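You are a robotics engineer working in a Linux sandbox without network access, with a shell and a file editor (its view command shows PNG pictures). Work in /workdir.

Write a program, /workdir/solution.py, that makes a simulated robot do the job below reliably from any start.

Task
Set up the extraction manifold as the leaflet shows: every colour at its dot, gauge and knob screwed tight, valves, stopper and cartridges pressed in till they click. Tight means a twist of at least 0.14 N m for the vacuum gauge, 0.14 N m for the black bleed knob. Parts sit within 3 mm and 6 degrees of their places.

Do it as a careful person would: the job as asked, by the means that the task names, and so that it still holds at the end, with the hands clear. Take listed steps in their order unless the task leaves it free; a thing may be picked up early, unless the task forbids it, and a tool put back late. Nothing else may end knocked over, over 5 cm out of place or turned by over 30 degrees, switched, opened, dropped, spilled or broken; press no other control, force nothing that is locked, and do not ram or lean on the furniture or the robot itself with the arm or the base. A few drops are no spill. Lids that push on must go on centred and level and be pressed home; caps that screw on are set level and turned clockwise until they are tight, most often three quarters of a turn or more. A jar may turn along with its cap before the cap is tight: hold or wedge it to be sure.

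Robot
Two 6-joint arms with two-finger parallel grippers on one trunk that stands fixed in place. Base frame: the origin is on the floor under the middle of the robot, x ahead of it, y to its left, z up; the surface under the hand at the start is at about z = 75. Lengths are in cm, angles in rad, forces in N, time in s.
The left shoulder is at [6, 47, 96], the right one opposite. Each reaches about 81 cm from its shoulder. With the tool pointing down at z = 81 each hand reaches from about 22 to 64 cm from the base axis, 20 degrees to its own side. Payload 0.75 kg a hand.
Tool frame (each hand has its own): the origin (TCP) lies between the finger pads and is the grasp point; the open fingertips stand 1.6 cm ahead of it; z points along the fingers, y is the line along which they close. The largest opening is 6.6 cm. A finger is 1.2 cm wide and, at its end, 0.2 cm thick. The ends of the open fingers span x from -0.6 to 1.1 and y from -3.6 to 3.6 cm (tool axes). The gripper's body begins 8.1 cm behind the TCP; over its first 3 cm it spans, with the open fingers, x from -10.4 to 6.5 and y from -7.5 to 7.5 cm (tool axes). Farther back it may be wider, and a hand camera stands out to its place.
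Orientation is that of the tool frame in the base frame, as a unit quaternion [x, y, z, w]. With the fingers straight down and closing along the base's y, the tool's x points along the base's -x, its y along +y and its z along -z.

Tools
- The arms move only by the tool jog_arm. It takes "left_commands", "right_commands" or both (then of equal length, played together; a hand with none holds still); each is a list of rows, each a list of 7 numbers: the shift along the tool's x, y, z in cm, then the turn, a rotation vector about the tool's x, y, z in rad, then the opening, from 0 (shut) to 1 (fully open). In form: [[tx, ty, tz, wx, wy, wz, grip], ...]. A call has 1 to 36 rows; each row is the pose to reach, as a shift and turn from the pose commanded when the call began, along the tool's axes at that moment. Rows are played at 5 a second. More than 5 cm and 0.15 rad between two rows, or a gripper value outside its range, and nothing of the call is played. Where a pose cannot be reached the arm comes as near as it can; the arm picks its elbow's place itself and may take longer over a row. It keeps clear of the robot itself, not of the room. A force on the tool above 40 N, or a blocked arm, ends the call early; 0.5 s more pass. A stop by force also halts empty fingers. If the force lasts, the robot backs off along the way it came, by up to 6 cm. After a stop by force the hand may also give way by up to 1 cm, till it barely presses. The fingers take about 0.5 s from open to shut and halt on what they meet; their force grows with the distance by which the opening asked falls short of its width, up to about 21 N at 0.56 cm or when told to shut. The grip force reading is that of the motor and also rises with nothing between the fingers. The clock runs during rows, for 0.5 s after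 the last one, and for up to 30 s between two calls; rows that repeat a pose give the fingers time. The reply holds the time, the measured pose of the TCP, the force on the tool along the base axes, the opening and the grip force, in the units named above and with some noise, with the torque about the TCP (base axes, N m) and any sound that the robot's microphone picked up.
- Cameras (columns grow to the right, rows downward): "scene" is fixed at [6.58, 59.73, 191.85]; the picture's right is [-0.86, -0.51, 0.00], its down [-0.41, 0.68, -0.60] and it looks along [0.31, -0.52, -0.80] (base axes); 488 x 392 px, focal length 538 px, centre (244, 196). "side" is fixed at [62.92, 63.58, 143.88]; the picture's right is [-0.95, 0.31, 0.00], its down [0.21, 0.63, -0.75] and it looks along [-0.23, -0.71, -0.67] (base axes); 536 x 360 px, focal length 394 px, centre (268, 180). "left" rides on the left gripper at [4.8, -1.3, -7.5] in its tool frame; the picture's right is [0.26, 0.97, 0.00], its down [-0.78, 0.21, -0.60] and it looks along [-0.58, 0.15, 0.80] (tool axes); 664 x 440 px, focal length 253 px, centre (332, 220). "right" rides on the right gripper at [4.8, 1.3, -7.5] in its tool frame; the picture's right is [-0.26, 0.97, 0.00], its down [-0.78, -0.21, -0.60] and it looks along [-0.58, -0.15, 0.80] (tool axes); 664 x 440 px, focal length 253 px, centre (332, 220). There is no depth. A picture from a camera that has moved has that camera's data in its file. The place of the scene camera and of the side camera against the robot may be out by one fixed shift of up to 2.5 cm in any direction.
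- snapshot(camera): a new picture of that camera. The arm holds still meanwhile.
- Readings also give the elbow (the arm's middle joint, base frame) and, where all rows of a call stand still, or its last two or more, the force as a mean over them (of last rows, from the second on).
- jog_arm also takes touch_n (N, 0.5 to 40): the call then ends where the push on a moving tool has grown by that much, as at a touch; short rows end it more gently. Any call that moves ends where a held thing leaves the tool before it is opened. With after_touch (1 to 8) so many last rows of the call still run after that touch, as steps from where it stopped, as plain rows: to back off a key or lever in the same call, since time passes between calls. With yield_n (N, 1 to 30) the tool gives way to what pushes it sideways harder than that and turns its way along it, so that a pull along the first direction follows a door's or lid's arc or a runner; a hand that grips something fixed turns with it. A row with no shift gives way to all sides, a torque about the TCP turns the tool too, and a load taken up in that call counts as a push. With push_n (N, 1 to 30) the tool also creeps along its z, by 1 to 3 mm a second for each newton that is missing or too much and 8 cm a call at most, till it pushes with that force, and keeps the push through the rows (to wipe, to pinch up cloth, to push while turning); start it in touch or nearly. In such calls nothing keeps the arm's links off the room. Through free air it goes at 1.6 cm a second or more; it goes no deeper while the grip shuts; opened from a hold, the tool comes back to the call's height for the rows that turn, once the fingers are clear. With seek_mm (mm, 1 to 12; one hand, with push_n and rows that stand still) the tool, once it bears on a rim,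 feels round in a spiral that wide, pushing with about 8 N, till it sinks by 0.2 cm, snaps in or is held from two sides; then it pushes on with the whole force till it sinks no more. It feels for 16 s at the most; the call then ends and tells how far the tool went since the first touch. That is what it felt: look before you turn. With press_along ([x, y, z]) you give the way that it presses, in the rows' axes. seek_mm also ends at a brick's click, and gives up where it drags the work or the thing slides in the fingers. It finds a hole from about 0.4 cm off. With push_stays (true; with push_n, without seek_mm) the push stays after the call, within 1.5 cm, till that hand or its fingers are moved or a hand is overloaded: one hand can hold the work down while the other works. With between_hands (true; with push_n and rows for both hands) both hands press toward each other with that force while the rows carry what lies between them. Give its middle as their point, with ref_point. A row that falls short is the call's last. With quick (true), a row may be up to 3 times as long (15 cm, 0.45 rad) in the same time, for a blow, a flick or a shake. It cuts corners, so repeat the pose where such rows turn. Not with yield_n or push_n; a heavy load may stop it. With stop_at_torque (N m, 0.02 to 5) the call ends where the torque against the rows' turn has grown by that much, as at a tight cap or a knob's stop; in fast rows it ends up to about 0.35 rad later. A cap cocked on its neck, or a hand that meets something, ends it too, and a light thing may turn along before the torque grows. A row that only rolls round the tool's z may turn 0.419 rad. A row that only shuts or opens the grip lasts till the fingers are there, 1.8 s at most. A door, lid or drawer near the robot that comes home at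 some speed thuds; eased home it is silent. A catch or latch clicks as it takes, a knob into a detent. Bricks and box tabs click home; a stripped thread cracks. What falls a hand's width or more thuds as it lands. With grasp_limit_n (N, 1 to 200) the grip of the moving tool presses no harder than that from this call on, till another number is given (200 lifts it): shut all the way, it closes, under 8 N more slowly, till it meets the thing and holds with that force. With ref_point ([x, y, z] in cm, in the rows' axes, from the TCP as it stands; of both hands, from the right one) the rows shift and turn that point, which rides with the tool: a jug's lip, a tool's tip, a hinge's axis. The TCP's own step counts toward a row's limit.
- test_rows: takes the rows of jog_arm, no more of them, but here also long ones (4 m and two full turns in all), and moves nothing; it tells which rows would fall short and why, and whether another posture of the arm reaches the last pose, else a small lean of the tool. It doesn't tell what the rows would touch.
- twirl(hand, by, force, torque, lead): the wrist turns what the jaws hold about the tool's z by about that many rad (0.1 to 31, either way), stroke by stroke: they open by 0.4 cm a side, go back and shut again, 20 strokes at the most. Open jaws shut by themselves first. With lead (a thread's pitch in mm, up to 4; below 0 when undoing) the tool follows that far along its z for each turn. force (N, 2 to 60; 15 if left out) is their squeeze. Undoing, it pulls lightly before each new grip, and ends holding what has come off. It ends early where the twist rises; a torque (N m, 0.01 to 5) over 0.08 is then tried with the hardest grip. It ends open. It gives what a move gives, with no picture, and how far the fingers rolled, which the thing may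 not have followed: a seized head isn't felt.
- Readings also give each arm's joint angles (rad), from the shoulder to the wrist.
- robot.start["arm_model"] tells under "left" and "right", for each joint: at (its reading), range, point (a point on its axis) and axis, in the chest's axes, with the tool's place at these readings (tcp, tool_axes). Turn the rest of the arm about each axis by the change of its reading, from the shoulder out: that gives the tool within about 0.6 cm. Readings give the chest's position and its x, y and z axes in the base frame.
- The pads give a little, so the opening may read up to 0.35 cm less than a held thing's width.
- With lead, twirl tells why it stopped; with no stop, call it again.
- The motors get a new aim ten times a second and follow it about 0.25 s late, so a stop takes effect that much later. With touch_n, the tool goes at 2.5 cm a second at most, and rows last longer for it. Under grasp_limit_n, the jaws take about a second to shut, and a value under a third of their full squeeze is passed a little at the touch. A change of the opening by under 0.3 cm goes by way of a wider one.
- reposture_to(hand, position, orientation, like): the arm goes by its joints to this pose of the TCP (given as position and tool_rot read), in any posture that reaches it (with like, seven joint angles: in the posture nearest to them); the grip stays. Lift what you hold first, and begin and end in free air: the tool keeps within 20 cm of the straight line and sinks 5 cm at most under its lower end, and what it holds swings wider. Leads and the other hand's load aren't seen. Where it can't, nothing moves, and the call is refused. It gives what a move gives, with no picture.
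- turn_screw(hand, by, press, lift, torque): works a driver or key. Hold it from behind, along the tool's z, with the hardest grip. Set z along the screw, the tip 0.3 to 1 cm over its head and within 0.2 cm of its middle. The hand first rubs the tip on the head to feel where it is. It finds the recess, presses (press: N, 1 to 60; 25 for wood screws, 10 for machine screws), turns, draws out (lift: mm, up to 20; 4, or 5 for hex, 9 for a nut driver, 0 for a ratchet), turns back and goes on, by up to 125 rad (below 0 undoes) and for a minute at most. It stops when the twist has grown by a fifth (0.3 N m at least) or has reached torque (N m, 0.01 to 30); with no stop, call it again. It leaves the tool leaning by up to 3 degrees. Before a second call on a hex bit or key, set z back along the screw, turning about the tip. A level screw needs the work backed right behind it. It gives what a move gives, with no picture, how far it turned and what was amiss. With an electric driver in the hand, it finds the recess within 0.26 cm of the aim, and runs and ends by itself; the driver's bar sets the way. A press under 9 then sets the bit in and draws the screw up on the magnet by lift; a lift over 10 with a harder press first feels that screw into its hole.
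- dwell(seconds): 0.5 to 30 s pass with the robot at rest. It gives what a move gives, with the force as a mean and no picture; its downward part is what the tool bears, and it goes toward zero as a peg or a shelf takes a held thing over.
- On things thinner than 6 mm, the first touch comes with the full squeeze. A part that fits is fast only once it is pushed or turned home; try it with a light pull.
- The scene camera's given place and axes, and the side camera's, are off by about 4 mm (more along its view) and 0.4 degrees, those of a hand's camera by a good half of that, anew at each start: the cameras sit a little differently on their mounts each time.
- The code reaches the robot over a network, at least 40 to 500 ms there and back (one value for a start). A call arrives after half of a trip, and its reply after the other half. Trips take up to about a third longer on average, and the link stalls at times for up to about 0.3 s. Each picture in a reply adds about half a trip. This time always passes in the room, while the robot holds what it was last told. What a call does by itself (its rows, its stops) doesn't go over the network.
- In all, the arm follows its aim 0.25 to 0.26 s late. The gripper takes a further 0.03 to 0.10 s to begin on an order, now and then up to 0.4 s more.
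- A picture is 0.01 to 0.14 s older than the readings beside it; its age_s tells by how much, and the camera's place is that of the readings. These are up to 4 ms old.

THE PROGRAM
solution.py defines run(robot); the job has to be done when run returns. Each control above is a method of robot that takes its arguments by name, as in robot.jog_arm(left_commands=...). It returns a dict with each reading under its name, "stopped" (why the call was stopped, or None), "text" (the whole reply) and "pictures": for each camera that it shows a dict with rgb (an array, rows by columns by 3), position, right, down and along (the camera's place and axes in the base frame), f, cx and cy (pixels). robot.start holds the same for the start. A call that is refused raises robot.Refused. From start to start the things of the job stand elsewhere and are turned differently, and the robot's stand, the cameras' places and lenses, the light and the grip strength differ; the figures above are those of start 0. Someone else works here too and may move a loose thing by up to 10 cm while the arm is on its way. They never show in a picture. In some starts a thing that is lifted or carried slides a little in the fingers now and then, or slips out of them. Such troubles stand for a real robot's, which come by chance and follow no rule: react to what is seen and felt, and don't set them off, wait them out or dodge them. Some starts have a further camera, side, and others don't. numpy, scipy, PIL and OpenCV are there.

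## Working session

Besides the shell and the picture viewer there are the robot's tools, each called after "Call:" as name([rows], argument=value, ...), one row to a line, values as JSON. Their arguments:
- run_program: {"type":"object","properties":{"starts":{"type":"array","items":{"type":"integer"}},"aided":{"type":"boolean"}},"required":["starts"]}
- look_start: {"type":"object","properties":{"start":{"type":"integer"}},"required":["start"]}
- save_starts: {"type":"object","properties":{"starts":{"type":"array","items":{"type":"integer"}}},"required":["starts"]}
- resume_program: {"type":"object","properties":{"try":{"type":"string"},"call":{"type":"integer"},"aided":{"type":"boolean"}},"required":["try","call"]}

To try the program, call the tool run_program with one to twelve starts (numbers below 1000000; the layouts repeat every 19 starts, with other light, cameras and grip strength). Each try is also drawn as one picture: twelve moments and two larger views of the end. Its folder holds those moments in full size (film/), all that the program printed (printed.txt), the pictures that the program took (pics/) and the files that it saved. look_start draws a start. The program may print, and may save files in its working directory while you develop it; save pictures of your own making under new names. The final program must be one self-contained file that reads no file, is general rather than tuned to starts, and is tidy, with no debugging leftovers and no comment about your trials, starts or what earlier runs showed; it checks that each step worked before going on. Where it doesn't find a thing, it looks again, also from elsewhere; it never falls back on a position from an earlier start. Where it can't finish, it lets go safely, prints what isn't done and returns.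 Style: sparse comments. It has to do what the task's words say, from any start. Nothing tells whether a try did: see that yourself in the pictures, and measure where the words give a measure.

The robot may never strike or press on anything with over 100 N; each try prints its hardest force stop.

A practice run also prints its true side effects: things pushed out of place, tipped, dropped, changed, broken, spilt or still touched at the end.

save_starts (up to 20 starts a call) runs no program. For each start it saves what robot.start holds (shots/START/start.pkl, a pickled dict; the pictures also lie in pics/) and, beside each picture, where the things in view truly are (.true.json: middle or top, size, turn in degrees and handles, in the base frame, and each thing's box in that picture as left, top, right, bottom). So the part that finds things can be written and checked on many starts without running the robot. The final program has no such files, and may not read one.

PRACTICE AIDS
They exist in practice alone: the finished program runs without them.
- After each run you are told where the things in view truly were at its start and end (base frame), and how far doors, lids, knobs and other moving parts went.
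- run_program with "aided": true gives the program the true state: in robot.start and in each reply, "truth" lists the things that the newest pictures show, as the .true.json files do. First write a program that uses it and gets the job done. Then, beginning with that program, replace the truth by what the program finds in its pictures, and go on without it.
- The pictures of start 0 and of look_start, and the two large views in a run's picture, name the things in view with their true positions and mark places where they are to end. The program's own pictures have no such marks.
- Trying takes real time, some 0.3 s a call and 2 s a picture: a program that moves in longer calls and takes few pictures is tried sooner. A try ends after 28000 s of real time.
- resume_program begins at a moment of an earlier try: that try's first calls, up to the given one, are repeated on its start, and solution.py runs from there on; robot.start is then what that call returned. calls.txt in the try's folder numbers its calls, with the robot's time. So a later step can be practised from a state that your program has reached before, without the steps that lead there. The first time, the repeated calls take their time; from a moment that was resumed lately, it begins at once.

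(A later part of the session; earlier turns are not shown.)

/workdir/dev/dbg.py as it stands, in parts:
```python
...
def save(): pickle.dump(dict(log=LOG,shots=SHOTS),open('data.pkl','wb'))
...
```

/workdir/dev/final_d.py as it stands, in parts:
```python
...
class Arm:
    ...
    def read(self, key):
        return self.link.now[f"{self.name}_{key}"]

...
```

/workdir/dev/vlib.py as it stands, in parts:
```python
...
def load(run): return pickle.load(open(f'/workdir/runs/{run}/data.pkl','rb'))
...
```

Call:
run_program(starts=[197,198,199,200,201,202,203,204,205,206,207,208], aided=false)

```text
start 197: the program ran to its end; ended at 1229 s after 793 calls; force stops 0; side effects: none; picture: runs/050_start197/film.png
truly, at the start (base frame, cm): glass vacuum chamber middle [42.3, -11.9, 80.5], turned -97.0 degrees; white tube rack middle [60.3, -27.7, 79.3], turned 54.0 degrees; manifold lid middle [64.2, 2.0, 76.7], turned -91.0 degrees; red banded collection tube middle [60.8, 18.5, 79.8], turned -90.0 degrees; yellow banded collection tube middle [49.4, 18.5, 79.8], turned -90.0 degrees; green banded collection tube middle [64.6, 18.5, 79.8], turned -90.0 degrees; blue banded collection tube middle [53.2, 18.5, 79.8], turned -90.0 degrees; purple banded collection tube middle [57.0, 18.5, 79.8], turned -90.0 degrees; red flow valve middle [51.8, -43.0, 77.4], turned -90.0 degrees; red banded sorbent cartridge middle [65.1, -50.5, 78.8], turned -90.0 degrees; yellow flow valve middle [63.2, -43.0, 77.4], turned -90.0 degrees; yellow banded sorbent cartridge middle [57.5, -50.5, 78.8], turned -90.0 degrees; green flow valve middle [48.0, -43.0, 77.4], turned -90.0 degrees; green banded sorbent cartridge middle [53.7, -50.5, 78.8], turned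 -90.0 degrees; blue flow valve middle [67.0, -43.0, 77.4], turned -90.0 degrees; blue banded sorbent cartridge middle [61.3, -50.5, 78.8], turned -90.0 degrees
truly, at the end (base frame, cm): glass vacuum chamber middle [26.1, -2.4, 80.5], turned -95.0 degrees; white tube rack middle [26.3, -2.0, 80.3], turned -95.0 degrees; manifold lid middle [26.1, -2.0, 87.0], turned -95.0 degrees; red banded collection tube middle [27.0, 6.0, 80.8], turned -149.0 degrees; yellow banded collection tube middle [26.6, 2.7, 80.8], turned -128.0 degrees; green banded collection tube middle [26.5, -0.5, 80.8], turned -143.0 degrees; blue banded collection tube middle [26.0, -3.6, 80.8], turned -138.0 degrees; purple banded collection tube middle [25.7, -6.8, 80.8], turned -130.0 degrees; red flow valve middle [26.8, 5.9, 89.6], turned -29.0 degrees; red banded sorbent cartridge middle [26.8, 5.9, 93.8], turned -17.0 degrees; yellow flow valve middle [26.5, 2.8, 89.6], turned -25.0 degrees; yellow banded sorbent cartridge middle [26.5, 2.8, 93.8], turned -18.0 degrees; green flow valve middle [26.2, -0.4, 89.6], turned -29.0 degrees; green banded sorbent cartridge middle [26.2, -0.4, 93.8], turned -18.0 degrees; blue flow valve middle [25.9, -3.6, 89.6], turned -28.0 degrees; blue banded sorbent cartridge middle [26.0, -3.6, 93.9], turned -20.0 degrees
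setting the lid on: the right arm cannot reach [ 51.6 -20.8  79.5]
The manifold is set up.

start 198: the program ran to its end; ended at 1204 s after 747 calls; force stops 0; side effects: none; picture: runs/050_start198/film.png
truly, at the start (base frame, cm): glass vacuum chamber middle [39.3, -13.7, 80.5], turned 57.0 degrees; white tube rack middle [63.5, -15.4, 79.3], turned -94.0 degrees; manifold lid middle [63.1, 12.0, 76.7], turned -88.0 degrees; red banded collection tube middle [60.8, 28.5, 79.8], turned -90.0 degrees; yellow banded collection tube middle [49.4, 28.5, 79.8], turned -90.0 degrees; green banded collection tube middle [64.6, 28.5, 79.8], turned -90.0 degrees; blue banded collection tube middle [53.2, 28.5, 79.8], turned -90.0 degrees; purple banded collection tube middle [57.0, 28.5, 79.8], turned -90.0 degrees; red flow valve middle [51.8, -33.0, 77.4], turned -90.0 degrees; red banded sorbent cartridge middle [65.1, -40.5, 78.8], turned -90.0 degrees; yellow flow valve middle [63.2, -33.0, 77.4], turned -90.0 degrees; yellow banded sorbent cartridge middle [57.5, -40.5, 78.8], turned -90.0 degrees; green flow valve middle [48.0, -33.0, 77.4], turned -90.0 degrees; green banded sorbent cartridge middle [53.7, -40.5, 78.8], turned -90.0 degrees; blue flow valve middle [67.0, -33.0, 77.4], turned -90.0 degrees; blue banded sorbent cartridge middle [61.3, -40.5, 78.8], turned -90.0 degrees
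truly, at the end (base frame, cm): glass vacuum chamber middle [27.3, -1.5, 80.5], turned 98.0 degrees; white tube rack middle [27.4, -2.0, 80.3], turned 98.0 degrees; manifold lid middle [27.4, -1.9, 87.0], turned 99.0 degrees; red banded collection tube middle [28.4, -9.8, 80.8], turned -146.0 degrees; yellow banded collection tube middle [27.9, -6.8, 80.8], turned -135.0 degrees; green banded collection tube middle [27.7, -3.5, 80.8], turned -139.0 degrees; blue banded collection tube middle [27.1, -0.5, 80.8], turned -135.0 degrees; purple banded collection tube middle [26.7, 2.7, 80.8], turned -136.0 degrees; red flow valve middle [28.6, -9.7, 89.6], turned -47.0 degrees; red banded sorbent cartridge middle [28.6, -9.7, 93.8], turned -14.0 degrees; yellow flow valve middle [28.1, -6.5, 89.7], turned -42.0 degrees; yellow banded sorbent cartridge middle [28.1, -6.4, 93.9], turned -13.0 degrees; green flow valve middle [27.6, -3.4, 89.6], turned -44.0 degrees; green banded sorbent cartridge middle [27.6, -3.4, 93.8], turned -14.0 degrees; blue flow valve middle [27.1, -0.3, 89.6], turned -35.0 degrees; blue banded sorbent cartridge middle [27.1, -0.3, 93.8], turned -15.0 degrees
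The manifold is set up.

start 199: the program ran to its end; ended at 1239 s after 753 calls; force stops 1, the hardest at 40 N; side effects: none; picture: runs/050_start199/film.png
truly, at the start (base frame, cm): glass vacuum chamber middle [44.5, -9.2, 80.5], turned -94.0 degrees; white tube rack middle [58.5, -14.9, 79.3], turned -94.0 degrees; manifold lid middle [63.7, 13.7, 76.7], turned -87.0 degrees; red banded collection tube middle [60.8, 28.5, 79.8], turned -90.0 degrees; yellow banded collection tube middle [49.4, 28.5, 79.8], turned -90.0 degrees; green banded collection tube middle [64.6, 28.5, 79.8], turned -90.0 degrees; blue banded collection tube middle [53.2, 28.5, 79.8], turned -90.0 degrees; purple banded collection tube middle [57.0, 28.5, 79.8], turned -90.0 degrees; red flow valve middle [51.8, -33.0, 77.4], turned -90.0 degrees; red banded sorbent cartridge middle [65.1, -40.5, 78.8], turned -90.0 degrees; yellow flow valve middle [63.2, -33.0, 77.4], turned -90.0 degrees; yellow banded sorbent cartridge middle [57.5, -40.5, 78.8], turned -90.0 degrees; green flow valve middle [48.0, -33.0, 77.4], turned -90.0 degrees; green banded sorbent cartridge middle [53.7, -40.5, 78.8], turned -90.0 degrees; blue flow valve middle [67.0, -33.0, 77.4], turned -90.0 degrees; blue banded sorbent cartridge middle [61.3, -40.5, 78.8], turned -90.0 degrees
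truly, at the end (base frame, cm): glass vacuum chamber middle [26.9, -1.9, 80.5], turned -97.0 degrees; white tube rack middle [27.1, -1.7, 80.3], turned -97.0 degrees; manifold lid middle [27.0, -1.6, 87.0], turned -97.0 degrees; red banded collection tube middle [28.1, 6.2, 80.8], turned -162.0 degrees; yellow banded collection tube middle [27.6, 3.1, 80.8], turned -144.0 degrees; green banded collection tube middle [27.4, -0.2, 80.8], turned -138.0 degrees; blue banded collection tube middle [26.8, -3.4, 80.8], turned -148.0 degrees; purple banded collection tube middle [26.5, -6.4, 80.8], turned -140.0 degrees; red flow valve middle [28.1, 6.4, 89.6], turned -37.0 degrees; red banded sorbent cartridge middle [28.1, 6.4, 93.8], turned -32.0 degrees; yellow banded sorbent cartridge middle [27.7, 3.2, 93.8], turned -32.0 degrees; green flow valve middle [27.2, 0.0, 89.7], turned -41.0 degrees; green banded sorbent cartridge middle [27.3, 0.0, 93.9], turned -32.0 degrees; blue flow valve middle [26.8, -3.2, 89.6], turned -38.0 degrees; blue banded sorbent cartridge middle [26.8, -3.2, 93.8], turned -31.0 degrees; purple flow valve middle [26.4, -6.3, 89.6], turned -39.0 degrees
The manifold is set up.

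start 200: the program ran to its end; ended at 1019 s after 768 calls; force stops 0; side effects: none; picture: runs/050_start200/film.png
truly, at the start (base frame, cm): glass vacuum chamber middle [38.2, -8.6, 80.5], turned 29.0 degrees; white tube rack middle [42.7, -31.2, 79.3], turned -168.0 degrees; manifold lid middle [64.3, 2.7, 76.7], turned -86.0 degrees; red banded collection tube middle [60.8, 18.5, 79.8], turned -90.0 degrees; yellow banded collection tube middle [49.4, 18.5, 79.8], turned -90.0 degrees; green banded collection tube middle [64.6, 18.5, 79.8], turned -90.0 degrees; blue banded collection tube middle [53.2, 18.5, 79.8], turned -90.0 degrees; purple banded collection tube middle [57.0, 18.5, 79.8], turned -90.0 degrees; red flow valve middle [51.8, -43.0, 77.4], turned -90.0 degrees; red banded sorbent cartridge middle [65.1, -50.5, 78.8], turned -90.0 degrees; yellow flow valve middle [63.2, -43.0, 77.4], turned -90.0 degrees; yellow banded sorbent cartridge middle [57.5, -50.5, 78.8], turned -90.0 degrees; green flow valve middle [48.0, -43.0, 77.4], turned -90.0 degrees; green banded sorbent cartridge middle [53.7, -50.5, 78.8], turned -90.0 degrees; blue flow valve middle [67.0, -43.0, 77.4], turned -90.0 degrees; blue banded sorbent cartridge middle [61.3, -50.5, 78.8], turned -90.0 degrees
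truly, at the end (base frame, cm): glass vacuum chamber middle [26.3, -1.9, 80.5], turned 88.0 degrees; white tube rack middle [26.3, -2.1, 80.3], turned 88.0 degrees; manifold lid middle [26.2, -2.3, 87.0], turned 89.0 degrees; red banded collection tube middle [25.9, -10.1, 80.8], turned -151.0 degrees; yellow banded collection tube middle [26.1, -7.0, 80.8], turned -126.0 degrees; green banded collection tube middle [26.3, -3.8, 80.8], turned -144.0 degrees; blue banded collection tube middle [26.3, -0.6, 80.8], turned -132.0 degrees; purple banded collection tube middle [26.6, 2.6, 80.8], turned -126.0 degrees; red flow valve middle [26.0, -10.3, 89.6], turned -34.0 degrees; red banded sorbent cartridge middle [26.0, -10.3, 93.8], turned -25.0 degrees; yellow flow valve middle [26.1, -7.1, 89.6], turned -31.0 degrees; yellow banded sorbent cartridge middle [26.1, -7.1, 93.8], turned -12.0 degrees; green flow valve middle [26.2, -3.9, 89.6], turned -31.0 degrees; green banded sorbent cartridge middle [26.2, -3.9, 93.8], turned -9.0 degrees; blue banded sorbent cartridge middle [26.2, -0.7, 93.8], turned -14.0 degrees; purple flow valve middle [26.3, 2.5, 89.6], turned -27.0 degrees
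The manifold is set up.

start 201: the program ran to its end; ended at 1094 s after 746 calls; force stops 0; side effects: none; picture: runs/050_start201/film.png
truly, at the start (base frame, cm): glass vacuum chamber middle [34.2, -9.6, 80.5], turned -82.0 degrees; white tube rack middle [56.0, -14.6, 79.3], turned -71.0 degrees; manifold lid middle [64.8, 12.9, 76.7], turned -89.0 degrees; red banded collection tube middle [60.8, 28.5, 79.8], turned -90.0 degrees; yellow banded collection tube middle [49.4, 28.5, 79.8], turned -90.0 degrees; green banded collection tube middle [64.6, 28.5, 79.8], turned -90.0 degrees; blue banded collection tube middle [53.2, 28.5, 79.8], turned -90.0 degrees; purple banded collection tube middle [57.0, 28.5, 79.8], turned -90.0 degrees; red flow valve middle [51.8, -33.0, 77.4], turned -90.0 degrees; red banded sorbent cartridge middle [65.1, -40.5, 78.8], turned -90.0 degrees; yellow flow valve middle [63.2, -33.0, 77.4], turned -90.0 degrees; yellow banded sorbent cartridge middle [57.5, -40.5, 78.8], turned -90.0 degrees; green flow valve middle [48.0, -33.0, 77.4], turned -90.0 degrees; green banded sorbent cartridge middle [53.7, -40.5, 78.8], turned -90.0 degrees; blue flow valve middle [67.0, -33.0, 77.4], turned -90.0 degrees; blue banded sorbent cartridge middle [61.3, -40.5, 78.8], turned -90.0 degrees
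truly, at the end (base frame, cm): glass vacuum chamber middle [25.8, -2.6, 80.5], turned -86.0 degrees; white tube rack middle [25.7, -2.0, 80.3], turned -86.0 degrees; manifold lid middle [25.7, -2.1, 87.0], turned -86.0 degrees; red banded collection tube middle [25.2, 6.0, 80.8], turned -153.0 degrees; yellow banded collection tube middle [25.5, 2.8, 80.8], turned -140.0 degrees; green banded collection tube middle [25.5, -0.3, 80.8], turned -140.0 degrees; blue banded collection tube middle [25.8, -3.5, 80.8], turned -138.0 degrees; purple banded collection tube middle [26.1, -6.8, 80.8], turned -139.0 degrees; red flow valve middle [25.1, 5.8, 89.6], turned -37.0 degrees; red banded sorbent cartridge middle [25.1, 5.9, 93.8], turned -32.0 degrees; yellow flow valve middle [25.3, 2.7, 89.6], turned -34.0 degrees; yellow banded sorbent cartridge middle [25.4, 2.7, 93.8], turned -21.0 degrees; green flow valve middle [25.5, -0.5, 89.6], turned -38.0 degrees; green banded sorbent cartridge middle [25.5, -0.5, 93.8], turned -25.0 degrees; blue flow valve middle [25.7, -3.7, 89.6], turned -38.0 degrees; blue banded sorbent cartridge middle [25.7, -3.7, 93.9], turned -21.0 degrees
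The manifold is set up.

start 202: the program ran to its end; ended at 1273 s after 809 calls; force stops 0; side effects: none; picture: runs/050_start202/film.png
truly, at the start (base frame, cm): glass vacuum chamber middle [43.1, -8.8, 80.5], turned -130.0 degrees; white tube rack middle [65.6, -14.9, 79.3], turned -86.0 degrees; manifold lid middle [65.0, 11.0, 76.7], turned -90.0 degrees; red banded collection tube middle [60.8, 28.5, 79.8], turned -90.0 degrees; yellow banded collection tube middle [49.4, 28.5, 79.8], turned -90.0 degrees; green banded collection tube middle [64.6, 28.5, 79.8], turned -90.0 degrees; blue banded collection tube middle [53.2, 28.5, 79.8], turned -90.0 degrees; purple banded collection tube middle [57.0, 28.5, 79.8], turned -90.0 degrees; red flow valve middle [51.8, -33.0, 77.4], turned -90.0 degrees; red banded sorbent cartridge middle [65.1, -40.5, 78.8], turned -90.0 degrees; yellow flow valve middle [63.2, -33.0, 77.4], turned -90.0 degrees; yellow banded sorbent cartridge middle [57.5, -40.5, 78.8], turned -90.0 degrees; green flow valve middle [48.0, -33.0, 77.4], turned -90.0 degrees; green banded sorbent cartridge middle [53.7, -40.5, 78.8], turned -90.0 degrees; blue flow valve middle [67.0, -33.0, 77.4], turned -90.0 degrees; blue banded sorbent cartridge middle [61.3, -40.5, 78.8], turned -90.0 degrees
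truly, at the end (base frame, cm): glass vacuum chamber middle [25.8, -2.3, 80.5], turned -91.0 degrees; white tube rack middle [25.9, -2.0, 80.3], turned -91.0 degrees; manifold lid middle [25.8, -1.9, 87.0], turned -91.0 degrees; red banded collection tube middle [26.1, 5.9, 80.8], turned -157.0 degrees; yellow banded collection tube middle [26.0, 2.9, 80.8], turned -139.0 degrees; green banded collection tube middle [25.9, -0.5, 80.8], turned -139.0 degrees; blue banded collection tube middle [25.9, -3.6, 80.8], turned -143.0 degrees; purple banded collection tube middle [25.8, -6.8, 80.8], turned -140.0 degrees; red flow valve middle [25.9, 6.1, 89.6], turned -36.0 degrees; red banded sorbent cartridge middle [25.9, 6.1, 93.8], turned -32.0 degrees; yellow flow valve middle [25.8, 2.9, 89.6], turned -36.0 degrees; yellow banded sorbent cartridge middle [25.8, 2.9, 93.8], turned -27.0 degrees; green flow valve middle [25.8, -0.3, 89.6], turned -39.0 degrees; green banded sorbent cartridge middle [25.8, -0.3, 93.8], turned -26.0 degrees; blue flow valve middle [25.8, -3.5, 89.6], turned -39.0 degrees; blue banded sorbent cartridge middle [25.8, -3.5, 93.8], turned -32.0 degrees
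setting the rack in: the rack has moved
The manifold is set up.

start 203: the program ran to its end; ended at 1021 s after 742 calls; force stops 0; side effects: none; picture: runs/050_start203/film.png
truly, at the start (base frame, cm): glass vacuum chamber middle [31.7, -22.2, 80.5], turned -89.0 degrees; white tube rack middle [54.9, -13.9, 79.3], turned -91.0 degrees; manifold lid middle [64.3, 12.4, 76.7], turned -96.0 degrees; red banded collection tube middle [60.8, 28.5, 79.8], turned -90.0 degrees; yellow banded collection tube middle [49.4, 28.5, 79.8], turned -90.0 degrees; green banded collection tube middle [64.6, 28.5, 79.8], turned -90.0 degrees; blue banded collection tube middle [53.2, 28.5, 79.8], turned -90.0 degrees; purple banded collection tube middle [57.0, 28.5, 79.8], turned -90.0 degrees; red flow valve middle [51.8, -33.0, 77.4], turned -90.0 degrees; red banded sorbent cartridge middle [65.1, -40.5, 78.8], turned -90.0 degrees; yellow flow valve middle [63.2, -33.0, 77.4], turned -90.0 degrees; yellow banded sorbent cartridge middle [57.5, -40.5, 78.8], turned -90.0 degrees; green flow valve middle [48.0, -33.0, 77.4], turned -90.0 degrees; green banded sorbent cartridge middle [53.7, -40.5, 78.8], turned -90.0 degrees; blue flow valve middle [67.0, -33.0, 77.4], turned -90.0 degrees; blue banded sorbent cartridge middle [61.3, -40.5, 78.8], turned -90.0 degrees
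truly, at the end (base frame, cm): glass vacuum chamber middle [26.2, -2.3, 80.5], turned -93.0 degrees; white tube rack middle [26.3, -2.0, 80.3], turned -93.0 degrees; manifold lid middle [26.2, -1.9, 87.0], turned -93.0 degrees; red banded collection tube middle [26.7, 5.8, 80.8], turned -157.0 degrees; yellow banded collection tube middle [26.4, 2.9, 80.8], turned -138.0 degrees; green banded collection tube middle [26.3, -0.4, 80.8], turned -139.0 degrees; blue banded collection tube middle [26.2, -3.8, 80.8], turned -142.0 degrees; purple banded collection tube middle [26.1, -6.8, 80.8], turned -140.0 degrees; red flow valve middle [26.6, 6.1, 89.6], turned -38.0 degrees; red banded sorbent cartridge middle [26.6, 6.1, 93.8], turned -28.0 degrees; yellow flow valve middle [26.4, 2.9, 89.6], turned -37.0 degrees; yellow banded sorbent cartridge middle [26.4, 2.9, 93.8], turned -31.0 degrees; green flow valve middle [26.3, -0.3, 89.6], turned -41.0 degrees; green banded sorbent cartridge middle [26.3, -0.3, 93.8], turned -28.0 degrees; blue flow valve middle [26.1, -3.5, 89.6], turned -39.0 degrees; blue banded sorbent cartridge middle [26.1, -3.5, 93.8], turned -28.0 degrees
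The manifold is set up.

start 204: the program ran to its end; ended at 1123 s after 761 calls; force stops 0; side effects: none; picture: runs/050_start204/film.png
truly, at the start (base frame, cm): glass vacuum chamber middle [44.2, -5.1, 80.5], turned 97.0 degrees; white tube rack middle [61.8, -16.8, 79.3], turned 104.0 degrees; manifold lid middle [63.3, 9.7, 76.7], turned -89.0 degrees; red banded collection tube middle [60.8, 28.5, 79.8], turned -90.0 degrees; yellow banded collection tube middle [49.4, 28.5, 79.8], turned -90.0 degrees; green banded collection tube middle [64.6, 28.5, 79.8], turned -90.0 degrees; blue banded collection tube middle [53.2, 28.5, 79.8], turned -90.0 degrees; purple banded collection tube middle [57.0, 28.5, 79.8], turned -90.0 degrees; red flow valve middle [51.8, -33.0, 77.4], turned -90.0 degrees; red banded sorbent cartridge middle [65.1, -40.5, 78.8], turned -90.0 degrees; yellow flow valve middle [63.2, -33.0, 77.4], turned -90.0 degrees; yellow banded sorbent cartridge middle [57.5, -40.5, 78.8], turned -90.0 degrees; green flow valve middle [48.0, -33.0, 77.4], turned -90.0 degrees; green banded sorbent cartridge middle [53.7, -40.5, 78.8], turned -90.0 degrees; blue flow valve middle [67.0, -33.0, 77.4], turned -90.0 degrees; blue banded sorbent cartridge middle [61.3, -40.5, 78.8], turned -90.0 degrees
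truly, at the end (base frame, cm): glass vacuum chamber middle [25.5, -1.7, 80.5], turned 96.0 degrees; white tube rack middle [25.7, -1.9, 80.3], turned 96.0 degrees; manifold lid middle [25.6, -2.1, 87.0], turned 96.0 degrees; red banded collection tube middle [26.6, -9.9, 80.8], turned -147.0 degrees; yellow banded collection tube middle [26.3, -6.8, 80.8], turned -137.0 degrees; green banded collection tube middle [25.8, -3.4, 80.8], turned -141.0 degrees; blue banded collection tube middle [25.5, -0.3, 80.8], turned -136.0 degrees; purple banded collection tube middle [25.2, 2.9, 80.8], turned -137.0 degrees; red flow valve middle [26.3, -10.1, 89.6], turned -45.0 degrees; red banded sorbent cartridge middle [26.3, -10.1, 93.8], turned -35.0 degrees; yellow flow valve middle [26.0, -6.9, 89.7], turned -40.0 degrees; yellow banded sorbent cartridge middle [26.0, -6.9, 93.9], turned -16.0 degrees; green flow valve middle [25.7, -3.7, 89.6], turned -43.0 degrees; green banded sorbent cartridge middle [25.7, -3.7, 93.8], turned -24.0 degrees; blue flow valve middle [25.4, -0.5, 89.6], turned -35.0 degrees; blue banded sorbent cartridge middle [25.4, -0.5, 93.8], turned -13.0 degrees
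The manifold is set up.

start 205: the program ran to its end; ended at 1185 s after 841 calls; force stops 0; side effects: none; picture: runs/050_start205/film.png
truly, at the start (base frame, cm): glass vacuum chamber middle [40.8, -8.2, 80.5], turned -86.0 degrees; white tube rack middle [56.8, -23.9, 79.3], turned -90.0 degrees; manifold lid middle [64.8, 5.6, 76.7], turned -90.0 degrees; red banded collection tube middle [60.8, 23.5, 79.8], turned -90.0 degrees; yellow banded collection tube middle [49.4, 23.5, 79.8], turned -90.0 degrees; green banded collection tube middle [64.6, 23.5, 79.8], turned -90.0 degrees; blue banded collection tube middle [53.2, 23.5, 79.8], turned -90.0 degrees; purple banded collection tube middle [57.0, 23.5, 79.8], turned -90.0 degrees; red flow valve middle [51.8, -38.0, 77.4], turned -90.0 degrees; red banded sorbent cartridge middle [65.1, -45.5, 78.8], turned -90.0 degrees; yellow flow valve middle [63.2, -38.0, 77.4], turned -90.0 degrees; yellow banded sorbent cartridge middle [57.5, -45.5, 78.8], turned -90.0 degrees; green flow valve middle [48.0, -38.0, 77.4], turned -90.0 degrees; green banded sorbent cartridge middle [53.7, -45.5, 78.8], turned -90.0 degrees; blue flow valve middle [67.0, -38.0, 77.4], turned -90.0 degrees; blue banded sorbent cartridge middle [61.3, -45.5, 78.8], turned -90.0 degrees
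truly, at the end (base frame, cm): glass vacuum chamber middle [26.5, -2.3, 80.5], turned -89.0 degrees; white tube rack middle [26.5, -1.7, 80.3], turned -89.0 degrees; manifold lid middle [26.5, -2.0, 87.0], turned -89.0 degrees; red banded collection tube middle [26.2, 6.3, 80.8], turned -153.0 degrees; yellow banded collection tube middle [26.4, 3.0, 80.8], turned -136.0 degrees; green banded collection tube middle [26.5, -0.1, 80.8], turned -135.0 degrees; blue banded collection tube middle [26.5, -3.3, 80.8], turned -137.0 degrees; purple banded collection tube middle [26.5, -6.5, 80.8], turned -135.0 degrees; red banded sorbent cartridge middle [26.3, 6.0, 93.8], turned -23.0 degrees; yellow banded sorbent cartridge middle [26.4, 2.8, 93.8], turned -17.0 degrees; green flow valve middle [26.5, -0.4, 89.7], turned -35.0 degrees; green banded sorbent cartridge middle [26.5, -0.4, 94.0], turned -41.0 degrees; blue banded sorbent cartridge middle [26.6, -3.5, 93.8], turned -16.0 degrees; purple banded sorbent cartridge middle [26.7, -6.7, 93.8], turned -39.0 degrees; vacuum gauge middle [26.8, -18.4, 83.8], turned -62.0 degrees; black bleed knob middle [26.1, 13.8, 83.5], turned -34.0 degrees
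setting the rack in: the rack slipped out of the fingers
setting the rack in: the rack slipped out of the fingers
setting the lid on: the lid slipped out of the fingers
pressing the purple cartridge in: the purple cartridge leans
The manifold is set up.

start 206: the program ran to its end; ended at 1014 s after 754 calls; force stops 0; side effects: none; picture: runs/050_start206/film.png
truly, at the start (base frame, cm): glass vacuum chamber middle [47.0, -6.7, 80.5], turned -92.0 degrees; white tube rack middle [65.8, -18.1, 79.3], turned -76.0 degrees; manifold lid middle [64.0, 8.0, 76.7], turned -96.0 degrees; red banded collection tube middle [60.8, 28.5, 79.8], turned -90.0 degrees; yellow banded collection tube middle [49.4, 28.5, 79.8], turned -90.0 degrees; green banded collection tube middle [64.6, 28.5, 79.8], turned -90.0 degrees; blue banded collection tube middle [53.2, 28.5, 79.8], turned -90.0 degrees; purple banded collection tube middle [57.0, 28.5, 79.8], turned -90.0 degrees; red flow valve middle [51.8, -33.0, 77.4], turned -90.0 degrees; red banded sorbent cartridge middle [65.1, -40.5, 78.8], turned -90.0 degrees; yellow flow valve middle [63.2, -33.0, 77.4], turned -90.0 degrees; yellow banded sorbent cartridge middle [57.5, -40.5, 78.8], turned -90.0 degrees; green flow valve middle [48.0, -33.0, 77.4], turned -90.0 degrees; green banded sorbent cartridge middle [53.7, -40.5, 78.8], turned -90.0 degrees; blue flow valve middle [67.0, -33.0, 77.4], turned -90.0 degrees; blue banded sorbent cartridge middle [61.3, -40.5, 78.8], turned -90.0 degrees
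truly, at the end (base frame, cm): glass vacuum chamber middle [26.4, -2.1, 80.5], turned -93.0 degrees; white tube rack middle [26.4, -1.5, 80.3], turned -94.0 degrees; manifold lid middle [26.4, -1.7, 87.0], turned -93.0 degrees; red banded collection tube middle [26.9, 6.5, 80.8], turned -157.0 degrees; yellow banded collection tube middle [26.7, 3.3, 80.8], turned -143.0 degrees; green banded collection tube middle [26.7, 0.1, 80.8], turned -138.0 degrees; blue banded collection tube middle [26.3, -3.1, 80.8], turned -143.0 degrees; purple banded collection tube middle [26.1, -6.2, 80.8], turned -139.0 degrees; red flow valve middle [26.7, 6.3, 89.6], turned -37.0 degrees; red banded sorbent cartridge middle [26.7, 6.2, 93.8], turned -28.0 degrees; yellow flow valve middle [26.6, 3.1, 89.6], turned -35.0 degrees; yellow banded sorbent cartridge middle [26.6, 3.1, 93.8], turned -31.0 degrees; green flow valve middle [26.5, 0.0, 89.7], turned -41.0 degrees; green banded sorbent cartridge middle [26.5, 0.0, 93.9], turned -27.0 degrees; blue flow valve middle [26.3, -3.3, 89.6], turned -37.0 degrees; blue banded sorbent cartridge middle [26.3, -3.3, 93.8], turned -27.0 degrees
The manifold is set up.

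start 207: the program ran to its end; ended at 1174 s after 748 calls; force stops 0; side effects: none; picture: runs/050_start207/film.png
truly, at the start (base frame, cm): glass vacuum chamber middle [42.0, -13.0, 80.5], turned -99.0 degrees; white tube rack middle [58.4, -26.7, 79.3], turned 74.0 degrees; manifold lid middle [62.8, 2.5, 76.7], turned -94.0 degrees; red banded collection tube middle [60.8, 18.5, 79.8], turned -90.0 degrees; yellow banded collection tube middle [49.4, 18.5, 79.8], turned -90.0 degrees; green banded collection tube middle [64.6, 18.5, 79.8], turned -90.0 degrees; blue banded collection tube middle [53.2, 18.5, 79.8], turned -90.0 degrees; purple banded collection tube middle [57.0, 18.5, 79.8], turned -90.0 degrees; red flow valve middle [51.8, -43.0, 77.4], turned -90.0 degrees; red banded sorbent cartridge middle [65.1, -50.5, 78.8], turned -90.0 degrees; yellow flow valve middle [63.2, -43.0, 77.4], turned -90.0 degrees; yellow banded sorbent cartridge middle [57.5, -50.5, 78.8], turned -90.0 degrees; green flow valve middle [48.0, -43.0, 77.4], turned -90.0 degrees; green banded sorbent cartridge middle [53.7, -50.5, 78.8], turned -90.0 degrees; blue flow valve middle [67.0, -43.0, 77.4], turned -90.0 degrees; blue banded sorbent cartridge middle [61.3, -50.5, 78.8], turned -90.0 degrees
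truly, at the end (base frame, cm): glass vacuum chamber middle [25.2, -2.0, 80.5], turned -91.0 degrees; white tube rack middle [25.4, -1.7, 80.3], turned -91.0 degrees; manifold lid middle [25.2, -1.7, 87.0], turned -91.0 degrees; red banded collection tube middle [25.6, 6.3, 80.8], turned -151.0 degrees; yellow banded collection tube middle [25.5, 3.1, 80.8], turned -122.0 degrees; green banded collection tube middle [25.5, -0.2, 80.8], turned -137.0 degrees; blue banded collection tube middle [25.4, -3.1, 80.8], turned -145.0 degrees; purple banded collection tube middle [25.5, -6.6, 80.8], turned -131.0 degrees; red flow valve middle [25.3, 6.3, 89.6], turned -31.0 degrees; red banded sorbent cartridge middle [25.3, 6.3, 93.8], turned -16.0 degrees; yellow flow valve middle [25.3, 3.1, 89.6], turned -24.0 degrees; yellow banded sorbent cartridge middle [25.3, 3.1, 93.8], turned -11.0 degrees; green flow valve middle [25.2, -0.1, 89.6], turned -29.0 degrees; green banded sorbent cartridge middle [25.2, -0.1, 93.8], turned -12.0 degrees; blue flow valve middle [25.2, -3.3, 89.6], turned -28.0 degrees; blue banded sorbent cartridge middle [25.3, -3.3, 93.8], turned -14.0 degrees
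The manifold is set up.

start 208: the program ran to its end; ended at 1134 s after 730 calls; force stops 0; side effects: none; picture: runs/050_start208/film.png
truly, at the start (base frame, cm): glass vacuum chamber middle [41.0, -8.3, 80.5], turned 83.0 degrees; white tube rack middle [61.4, -14.0, 79.3], turned 89.0 degrees; manifold lid middle [64.0, 13.5, 76.7], turned -89.0 degrees; red banded collection tube middle [60.8, 28.5, 79.8], turned -90.0 degrees; yellow banded collection tube middle [49.4, 28.5, 79.8], turned -90.0 degrees; green banded collection tube middle [64.6, 28.5, 79.8], turned -90.0 degrees; blue banded collection tube middle [53.2, 28.5, 79.8], turned -90.0 degrees; purple banded collection tube middle [57.0, 28.5, 79.8], turned -90.0 degrees; red flow valve middle [51.8, -33.0, 77.4], turned -90.0 degrees; red banded sorbent cartridge middle [65.1, -40.5, 78.8], turned -90.0 degrees; yellow flow valve middle [63.2, -33.0, 77.4], turned -90.0 degrees; yellow banded sorbent cartridge middle [57.5, -40.5, 78.8], turned -90.0 degrees; green flow valve middle [48.0, -33.0, 77.4], turned -90.0 degrees; green banded sorbent cartridge middle [53.7, -40.5, 78.8], turned -90.0 degrees; blue flow valve middle [67.0, -33.0, 77.4], turned -90.0 degrees; blue banded sorbent cartridge middle [61.3, -40.5, 78.8], turned -90.0 degrees
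truly, at the end (base frame, cm): glass vacuum chamber middle [26.8, -1.9, 80.5], turned 84.0 degrees; white tube rack middle [26.9, -2.4, 80.3], turned 83.0 degrees; manifold lid middle [26.8, -2.4, 87.0], turned 84.0 degrees; red banded collection tube middle [26.0, -10.5, 80.8], turned -160.0 degrees; yellow banded collection tube middle [26.3, -7.2, 80.8], turned -138.0 degrees; green banded collection tube middle [26.6, -4.0, 80.8], turned -141.0 degrees; blue banded collection tube middle [27.2, -1.0, 80.8], turned -142.0 degrees; purple banded collection tube middle [27.5, 2.3, 80.8], turned -147.0 degrees; red flow valve middle [26.0, -10.4, 89.6], turned -45.0 degrees; red banded sorbent cartridge middle [26.0, -10.3, 93.8], turned -38.0 degrees; yellow flow valve middle [26.3, -7.2, 89.7], turned -41.0 degrees; yellow banded sorbent cartridge middle [26.4, -7.2, 93.9], turned -32.0 degrees; green flow valve middle [26.7, -4.0, 89.6], turned -45.0 degrees; green banded sorbent cartridge middle [26.7, -3.9, 93.8], turned -35.0 degrees; blue flow valve middle [27.0, -0.8, 89.6], turned -37.0 degrees; blue banded sorbent cartridge middle [27.0, -0.8, 93.8], turned -28.0 degrees
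The manifold is set up.
```

```bash
cd /workdir/runs; grep -v -E "s (jog_arm|snapshot|reposture_to)$" 050_start199/calls.txt | head; grep -v -E "s (jog_arm|snapshot|reposture_to)$" 050_start205/calls.txt | head; cat > /workdir/dev/seq.py <<'E'
import json,glob,sys
run,a,b=sys.argv[1],int(sys.argv[2]),int(sys.argv[3])
calls=[l.split() for l in open(f'/workdir/runs/{run}/calls.txt') if l.split() and l.split()[0].isdigit()]
snaps=[c for c in calls if c[3].startswith('snapshot')]
fs=sorted(glob.glob(f'/workdir/runs/{run}/pics/*.json'))
fs=[f for f in fs if not f.split('/')[-1].startswith('000')]
print(len(snaps),len(fs))
for c,f in zip(snaps,fs):
    if a<=float(c[1])<=b:
        d=json.load(open(f)); print(f"#{c[0]} {c[1]}s",f.split('/')[-1][:-5],[round(x) for x in d['position']],end='; ')
E
python /workdir/dev/seq.py 050_start205 930 1200
```

```text
211 211
#628 933.6s 681_right [23, -9, 102]; #630 935.3s 683_right [23, -9, 99]; #641 946.7s 694_right [23, -9, 101]; #644 952.6s 697_right [55, -37, 96]; #646 953.9s 699_right [55, -38, 89]; #650 957.5s 703_right [55, -37, 88]; #654 963.5s 707_right [24, -10, 103]; #656 965.1s 709_right [24, -10, 101]; #665 974.5s 718_right [24, -10, 102]; #668 979.3s 722_right [51, -38, 96]; #670 980.6s 724_right [51, -38, 89]; #674 984.1s 728_right [51, -37, 88]; #678 989.2s 732_right [24, -14, 103]; #680 991.1s 734_right [24, -14, 100]; #688 999.5s 742_right [24, -14, 102]; #691 1005.9s 745_right [57, -44, 97]; #693 1007.2s 747_right [59, -45, 90]; #697 1011.0s 751_right [60, -44, 91]; #702 1021.1s 756_right [23, 1, 108]; #704 1023.0s 758_right [23, 1, 104]; #714 1033.3s 769_right [22, -2, 107]; #717 1039.7s 772_right [52, -44, 98]; #719 1041.1s 774_right [53, -44, 91]; #723 1044.8s 778_right [53, -45, 92]; #727 1052.8s 782_right [24, -2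, 108]; #729 1054.7s 784_right [24, -2, 106]; #740 1066.3s 795_right [23, -4, 107]; #743 1073.0s 798_right [49, -44, 98]; #745 1074.4s 800_right [50, -44, 92]; #749 1078.3s 804_right [49, -44, 92]; #753 1084.4s 808_right [24, -5, 109]; #755 1086.4s 811_right [24, -5, 106]; #766 1097.6s 822_right [23, -8, 108]; #769 1105.1s 825_right [57, -44, 98]; #771 1106.5s 827_right [57, -44, 91]; #775 1110.2s 831_right [57, -44, 92]; #779 1117.4s 835_right [24, -8, 108]; #781 1119.1s 837_right [25, -8, 105]; #790 1128.1s 846_right [24, -11, 107]; #793 1134.2s 849_right [45, -44, 98]; #795 1135.6s 851_right [46, -44, 92]; #799 1139.5s 855_right [46, -44, 92]; #803 1145.4s 860_right [25, -11, 109]; #805 1147.6s 862_right [25, -11, 105]; #814 1157.0s 871_right [24, -14, 107]; #818 1162.1s 875_right [26, -11, 114]; #820 1163.6s 877_right [25, -11, 106]; #823 1166.1s 880_right [25, -11, 103]; #829 1171.6s 886_right [24, -13, 107]; #833 1175.3s 890_right [25, -17, 112]; #834 1176.2s 891_right [25, -17, 112]; #835 1176.5s 892_right [25, -17, 112]; #836 1176.8s 893_right [25, -17, 112]; #837 1177.2s 894_right [25, -17, 112]; #838 1177.5s 895_right [25, -17, 112]; #839 1177.9s 896_right [25, -17, 112]; 
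```

View /workdir/runs/050_start205/film.png

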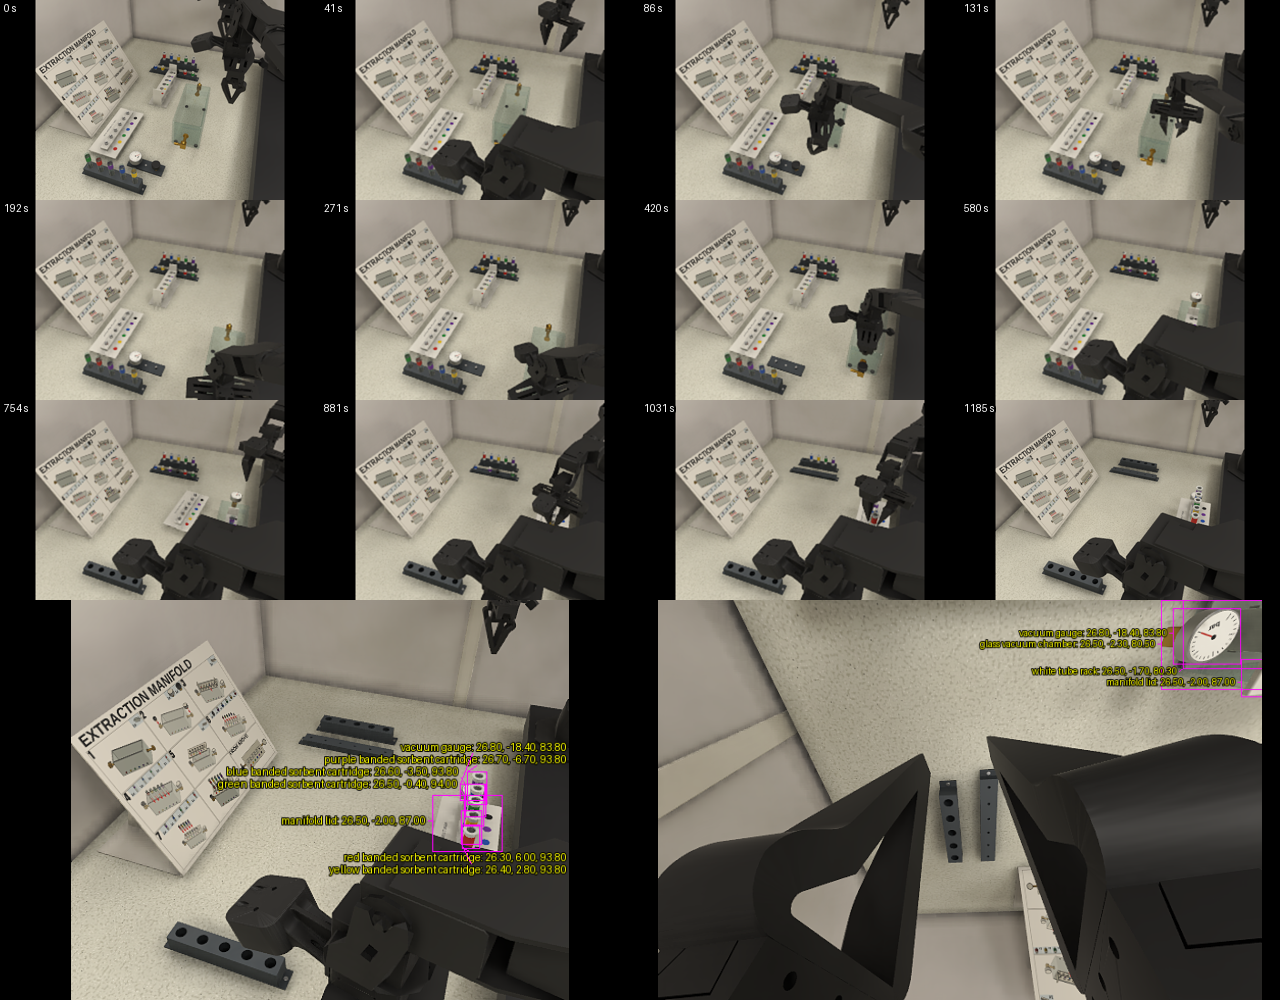

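```bash
cd /workdir/runs; python - <<'E'
for run in ('050_start199',):
    c=[l.split() for l in open(run+'/calls.txt')]
    t=0;out=[]
    for x in c:
        if not x or not x[0].isdigit(): print(x); continue
        d=float(x[1])-t; t=float(x[1])
        out.append(('S' if x[3]=='snapshot' else 'R' if x[3].startswith('rep') else '%.1f'%d)+(f'\n[{x[0]} {t}]' if x[3]=='snapshot' else ''))
    s=' '.join(out).split('\n')
    print('\n'.join(l[:260] for l in s if len(l.split())>7))
E
```

```text
[49 128.0] 1.7 1.5 5.6 1.2 1.2 1.3 R 1.7 S
[64 157.2] 1.7 1.6 3.3 1.0 1.2 1.3 R 1.7 S
[88 191.9] 1.5 1.2 1.4 1.1 5.6 S
[99 209.6] 1.9 1.8 5.1 3.6 1.1 1.2 2.2 2.1 S
[108 228.9] 2.1 5.1 2.8 1.1 1.4 2.2 2.0 S
[116 246.0] 2.1 3.8 2.8 1.1 1.2 2.2 2.3 S
[124 261.8] 2.1 5.0 2.9 1.0 1.2 2.3 2.0 S
[132 278.6] 2.1 4.7 4.0 1.0 1.3 2.2 2.0 S
[140 296.3] 1.7 2.0 4.2 3.4 1.0 1.5 2.2 2.2 S
[149 314.8] 2.1 4.7 3.0 1.5 1.1 1.0 1.0 1.1 1.5 1.6 S
[177 359.4] 1.5 1.3 1.4 1.0 5.7 S
[188 377.2] 1.9 2.1 4.6 2.9 1.0 1.2 2.3 2.0 S
[197 395.6] 2.1 2.2 5.1 2.8 1.1 1.2 2.2 2.1 S
[206 414.7] 2.2 2.1 5.0 2.8 1.1 1.2 2.2 2.1 S
[215 433.7] 1.9 2.1 2.3 1.1 1.0 1.0 1.1 1.0 1.0 1.1 1.0 1.0 1.1 1.0 1.0 1.1 1.0 1.1 1.0 1.0 1.1 1.2 1.7 S
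[248 475.0] 1.6 1.5 5.4 1.1 1.2 1.2 R 1.7 S
[265 503.8] 1.8 1.5 3.2 1.1 1.2 1.3 R 1.7 S
[293 548.5] 2.6 1.0 1.8 2.0 2.3 S
[316 586.2] 1.6 1.9 1.8 1.0 1.3 1.6 S
[338 618.3] 1.7 2.0 1.9 1.1 1.2 1.7 S
[360 653.7] 1.6 1.9 1.8 1.1 1.2 1.7 S
[382 684.5] 1.6 1.8 1.8 1.1 1.3 1.7 S
[404 717.1] 1.6 1.8 1.9 1.0 1.2 1.7 S
[422 752.8] 1.8 1.6 6.9 2.0 1.0 1.3 1.2 R 1.8 S
[452 803.6] 1.8 1.4 3.7 1.4 1.0 1.3 1.6 2.1 S
[483 849.6] 1.6 1.6 1.5 1.4 1.0 1.1 1.2 1.4 S
[507 888.2] 1.6 1.4 1.5 1.4 1.1 1.0 1.2 1.5 S
[531 920.7] 1.6 1.5 1.4 1.1 1.0 1.6 1.4 S
[554 956.1] 1.6 1.4 1.4 1.5 1.4 1.0 1.2 1.0 1.2 1.5 S
[580 991.9] 1.6 1.4 1.5 1.4 1.4 1.1 1.0 1.2 1.5 S
[605 1025.6] 1.6 1.4 1.4 1.2 1.0 1.2 1.5 S
[629 1062.0] 1.7 1.6 1.5 1.0 1.0 1.8 1.4 1.4 S
[653 1098.8] 1.9 1.5 1.5 1.5 1.0 1.0 1.0 1.3 1.4 1.5 S
[679 1135.9] 1.7 1.4 1.5 1.0 1.0 1.3 1.2 1.2 1.5 1.4 S
[710 1179.4] 1.7 1.4 1.4 1.1 1.0 1.3 1.4 1.5 S
[734 1213.6] 1.6 1.5 1.4 1.1 1.0 1.5 1.5 1.4 S
```

```bash
cd /workdir && cmp solution.py dev/final_d.py && echo same && wc -l solution.py && python -c "import ast;ast.parse(open('solution.py').read());print('ok')" && grep -n "open(\|truth\|imwrite\|np.save\|pickle" solution.py; ls -d runs/050_* ; ls runs/050_start197/film; for d in runs/050_*; do echo $d; cat $d/printed.txt; done
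```

```text
same
2205 solution.py
ok
runs/050_start197
runs/050_start198
runs/050_start199
runs/050_start200
runs/050_start201
runs/050_start202
runs/050_start203
runs/050_start204
runs/050_start205
runs/050_start206
runs/050_start207
runs/050_start208
00_0s.png
01_42s.png
02_92s.png
03_140s.png
04_196s.png
05_277s.png
06_430s.png
07_594s.png
08_776s.png
09_906s.png
10_1058s.png
11_1229s.png
runs/050_start197
setting the lid on: the right arm cannot reach [ 51.6 -20.8  79.5]
The manifold is set up.
runs/050_start198
The manifold is set up.
runs/050_start199
The manifold is set up.
runs/050_start200
The manifold is set up.
runs/050_start201
The manifold is set up.
runs/050_start202
setting the rack in: the rack has moved
The manifold is set up.
runs/050_start203
The manifold is set up.
runs/050_start204
The manifold is set up.
runs/050_start205
setting the rack in: the rack slipped out of the fingers
setting the rack in: the rack slipped out of the fingers
setting the lid on: the lid slipped out of the fingers
pressing the purple cartridge in: the purple cartridge leans
The manifold is set up.
runs/050_start206
The manifold is set up.
runs/050_start207
The manifold is set up.
runs/050_start208
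The manifold is set up.
```

```bash
cd /workdir && ls runs/050_start197 && python -c "
import glob
from PIL import Image, ImageDraw
ds=sorted(glob.glob('runs/050_start*'))
ims=[Image.open(sorted(glob.glob(d+'/film/11_*.png'))[0]).convert('RGB') for d in ds]
print(ims[0].size)
w,h=ims[0].size
s=480/w
W,H=480,int(h*s)
M=Image.new('RGB',(W*4,H*3))
for i,(d,im) in enumerate(zip(ds,ims)):
    im=im.resize((W,H),Image.LANCZOS); ImageDraw.Draw(im).text((5,20),d[-3:],fill=(255,0,0))
    M.paste(im,((i%4)*W,(i//4)*H))
M.save('dev/end050.png')
"
```

```text
calls.txt
film
film.png
pics
printed.txt
solution.py
(640, 400)
```

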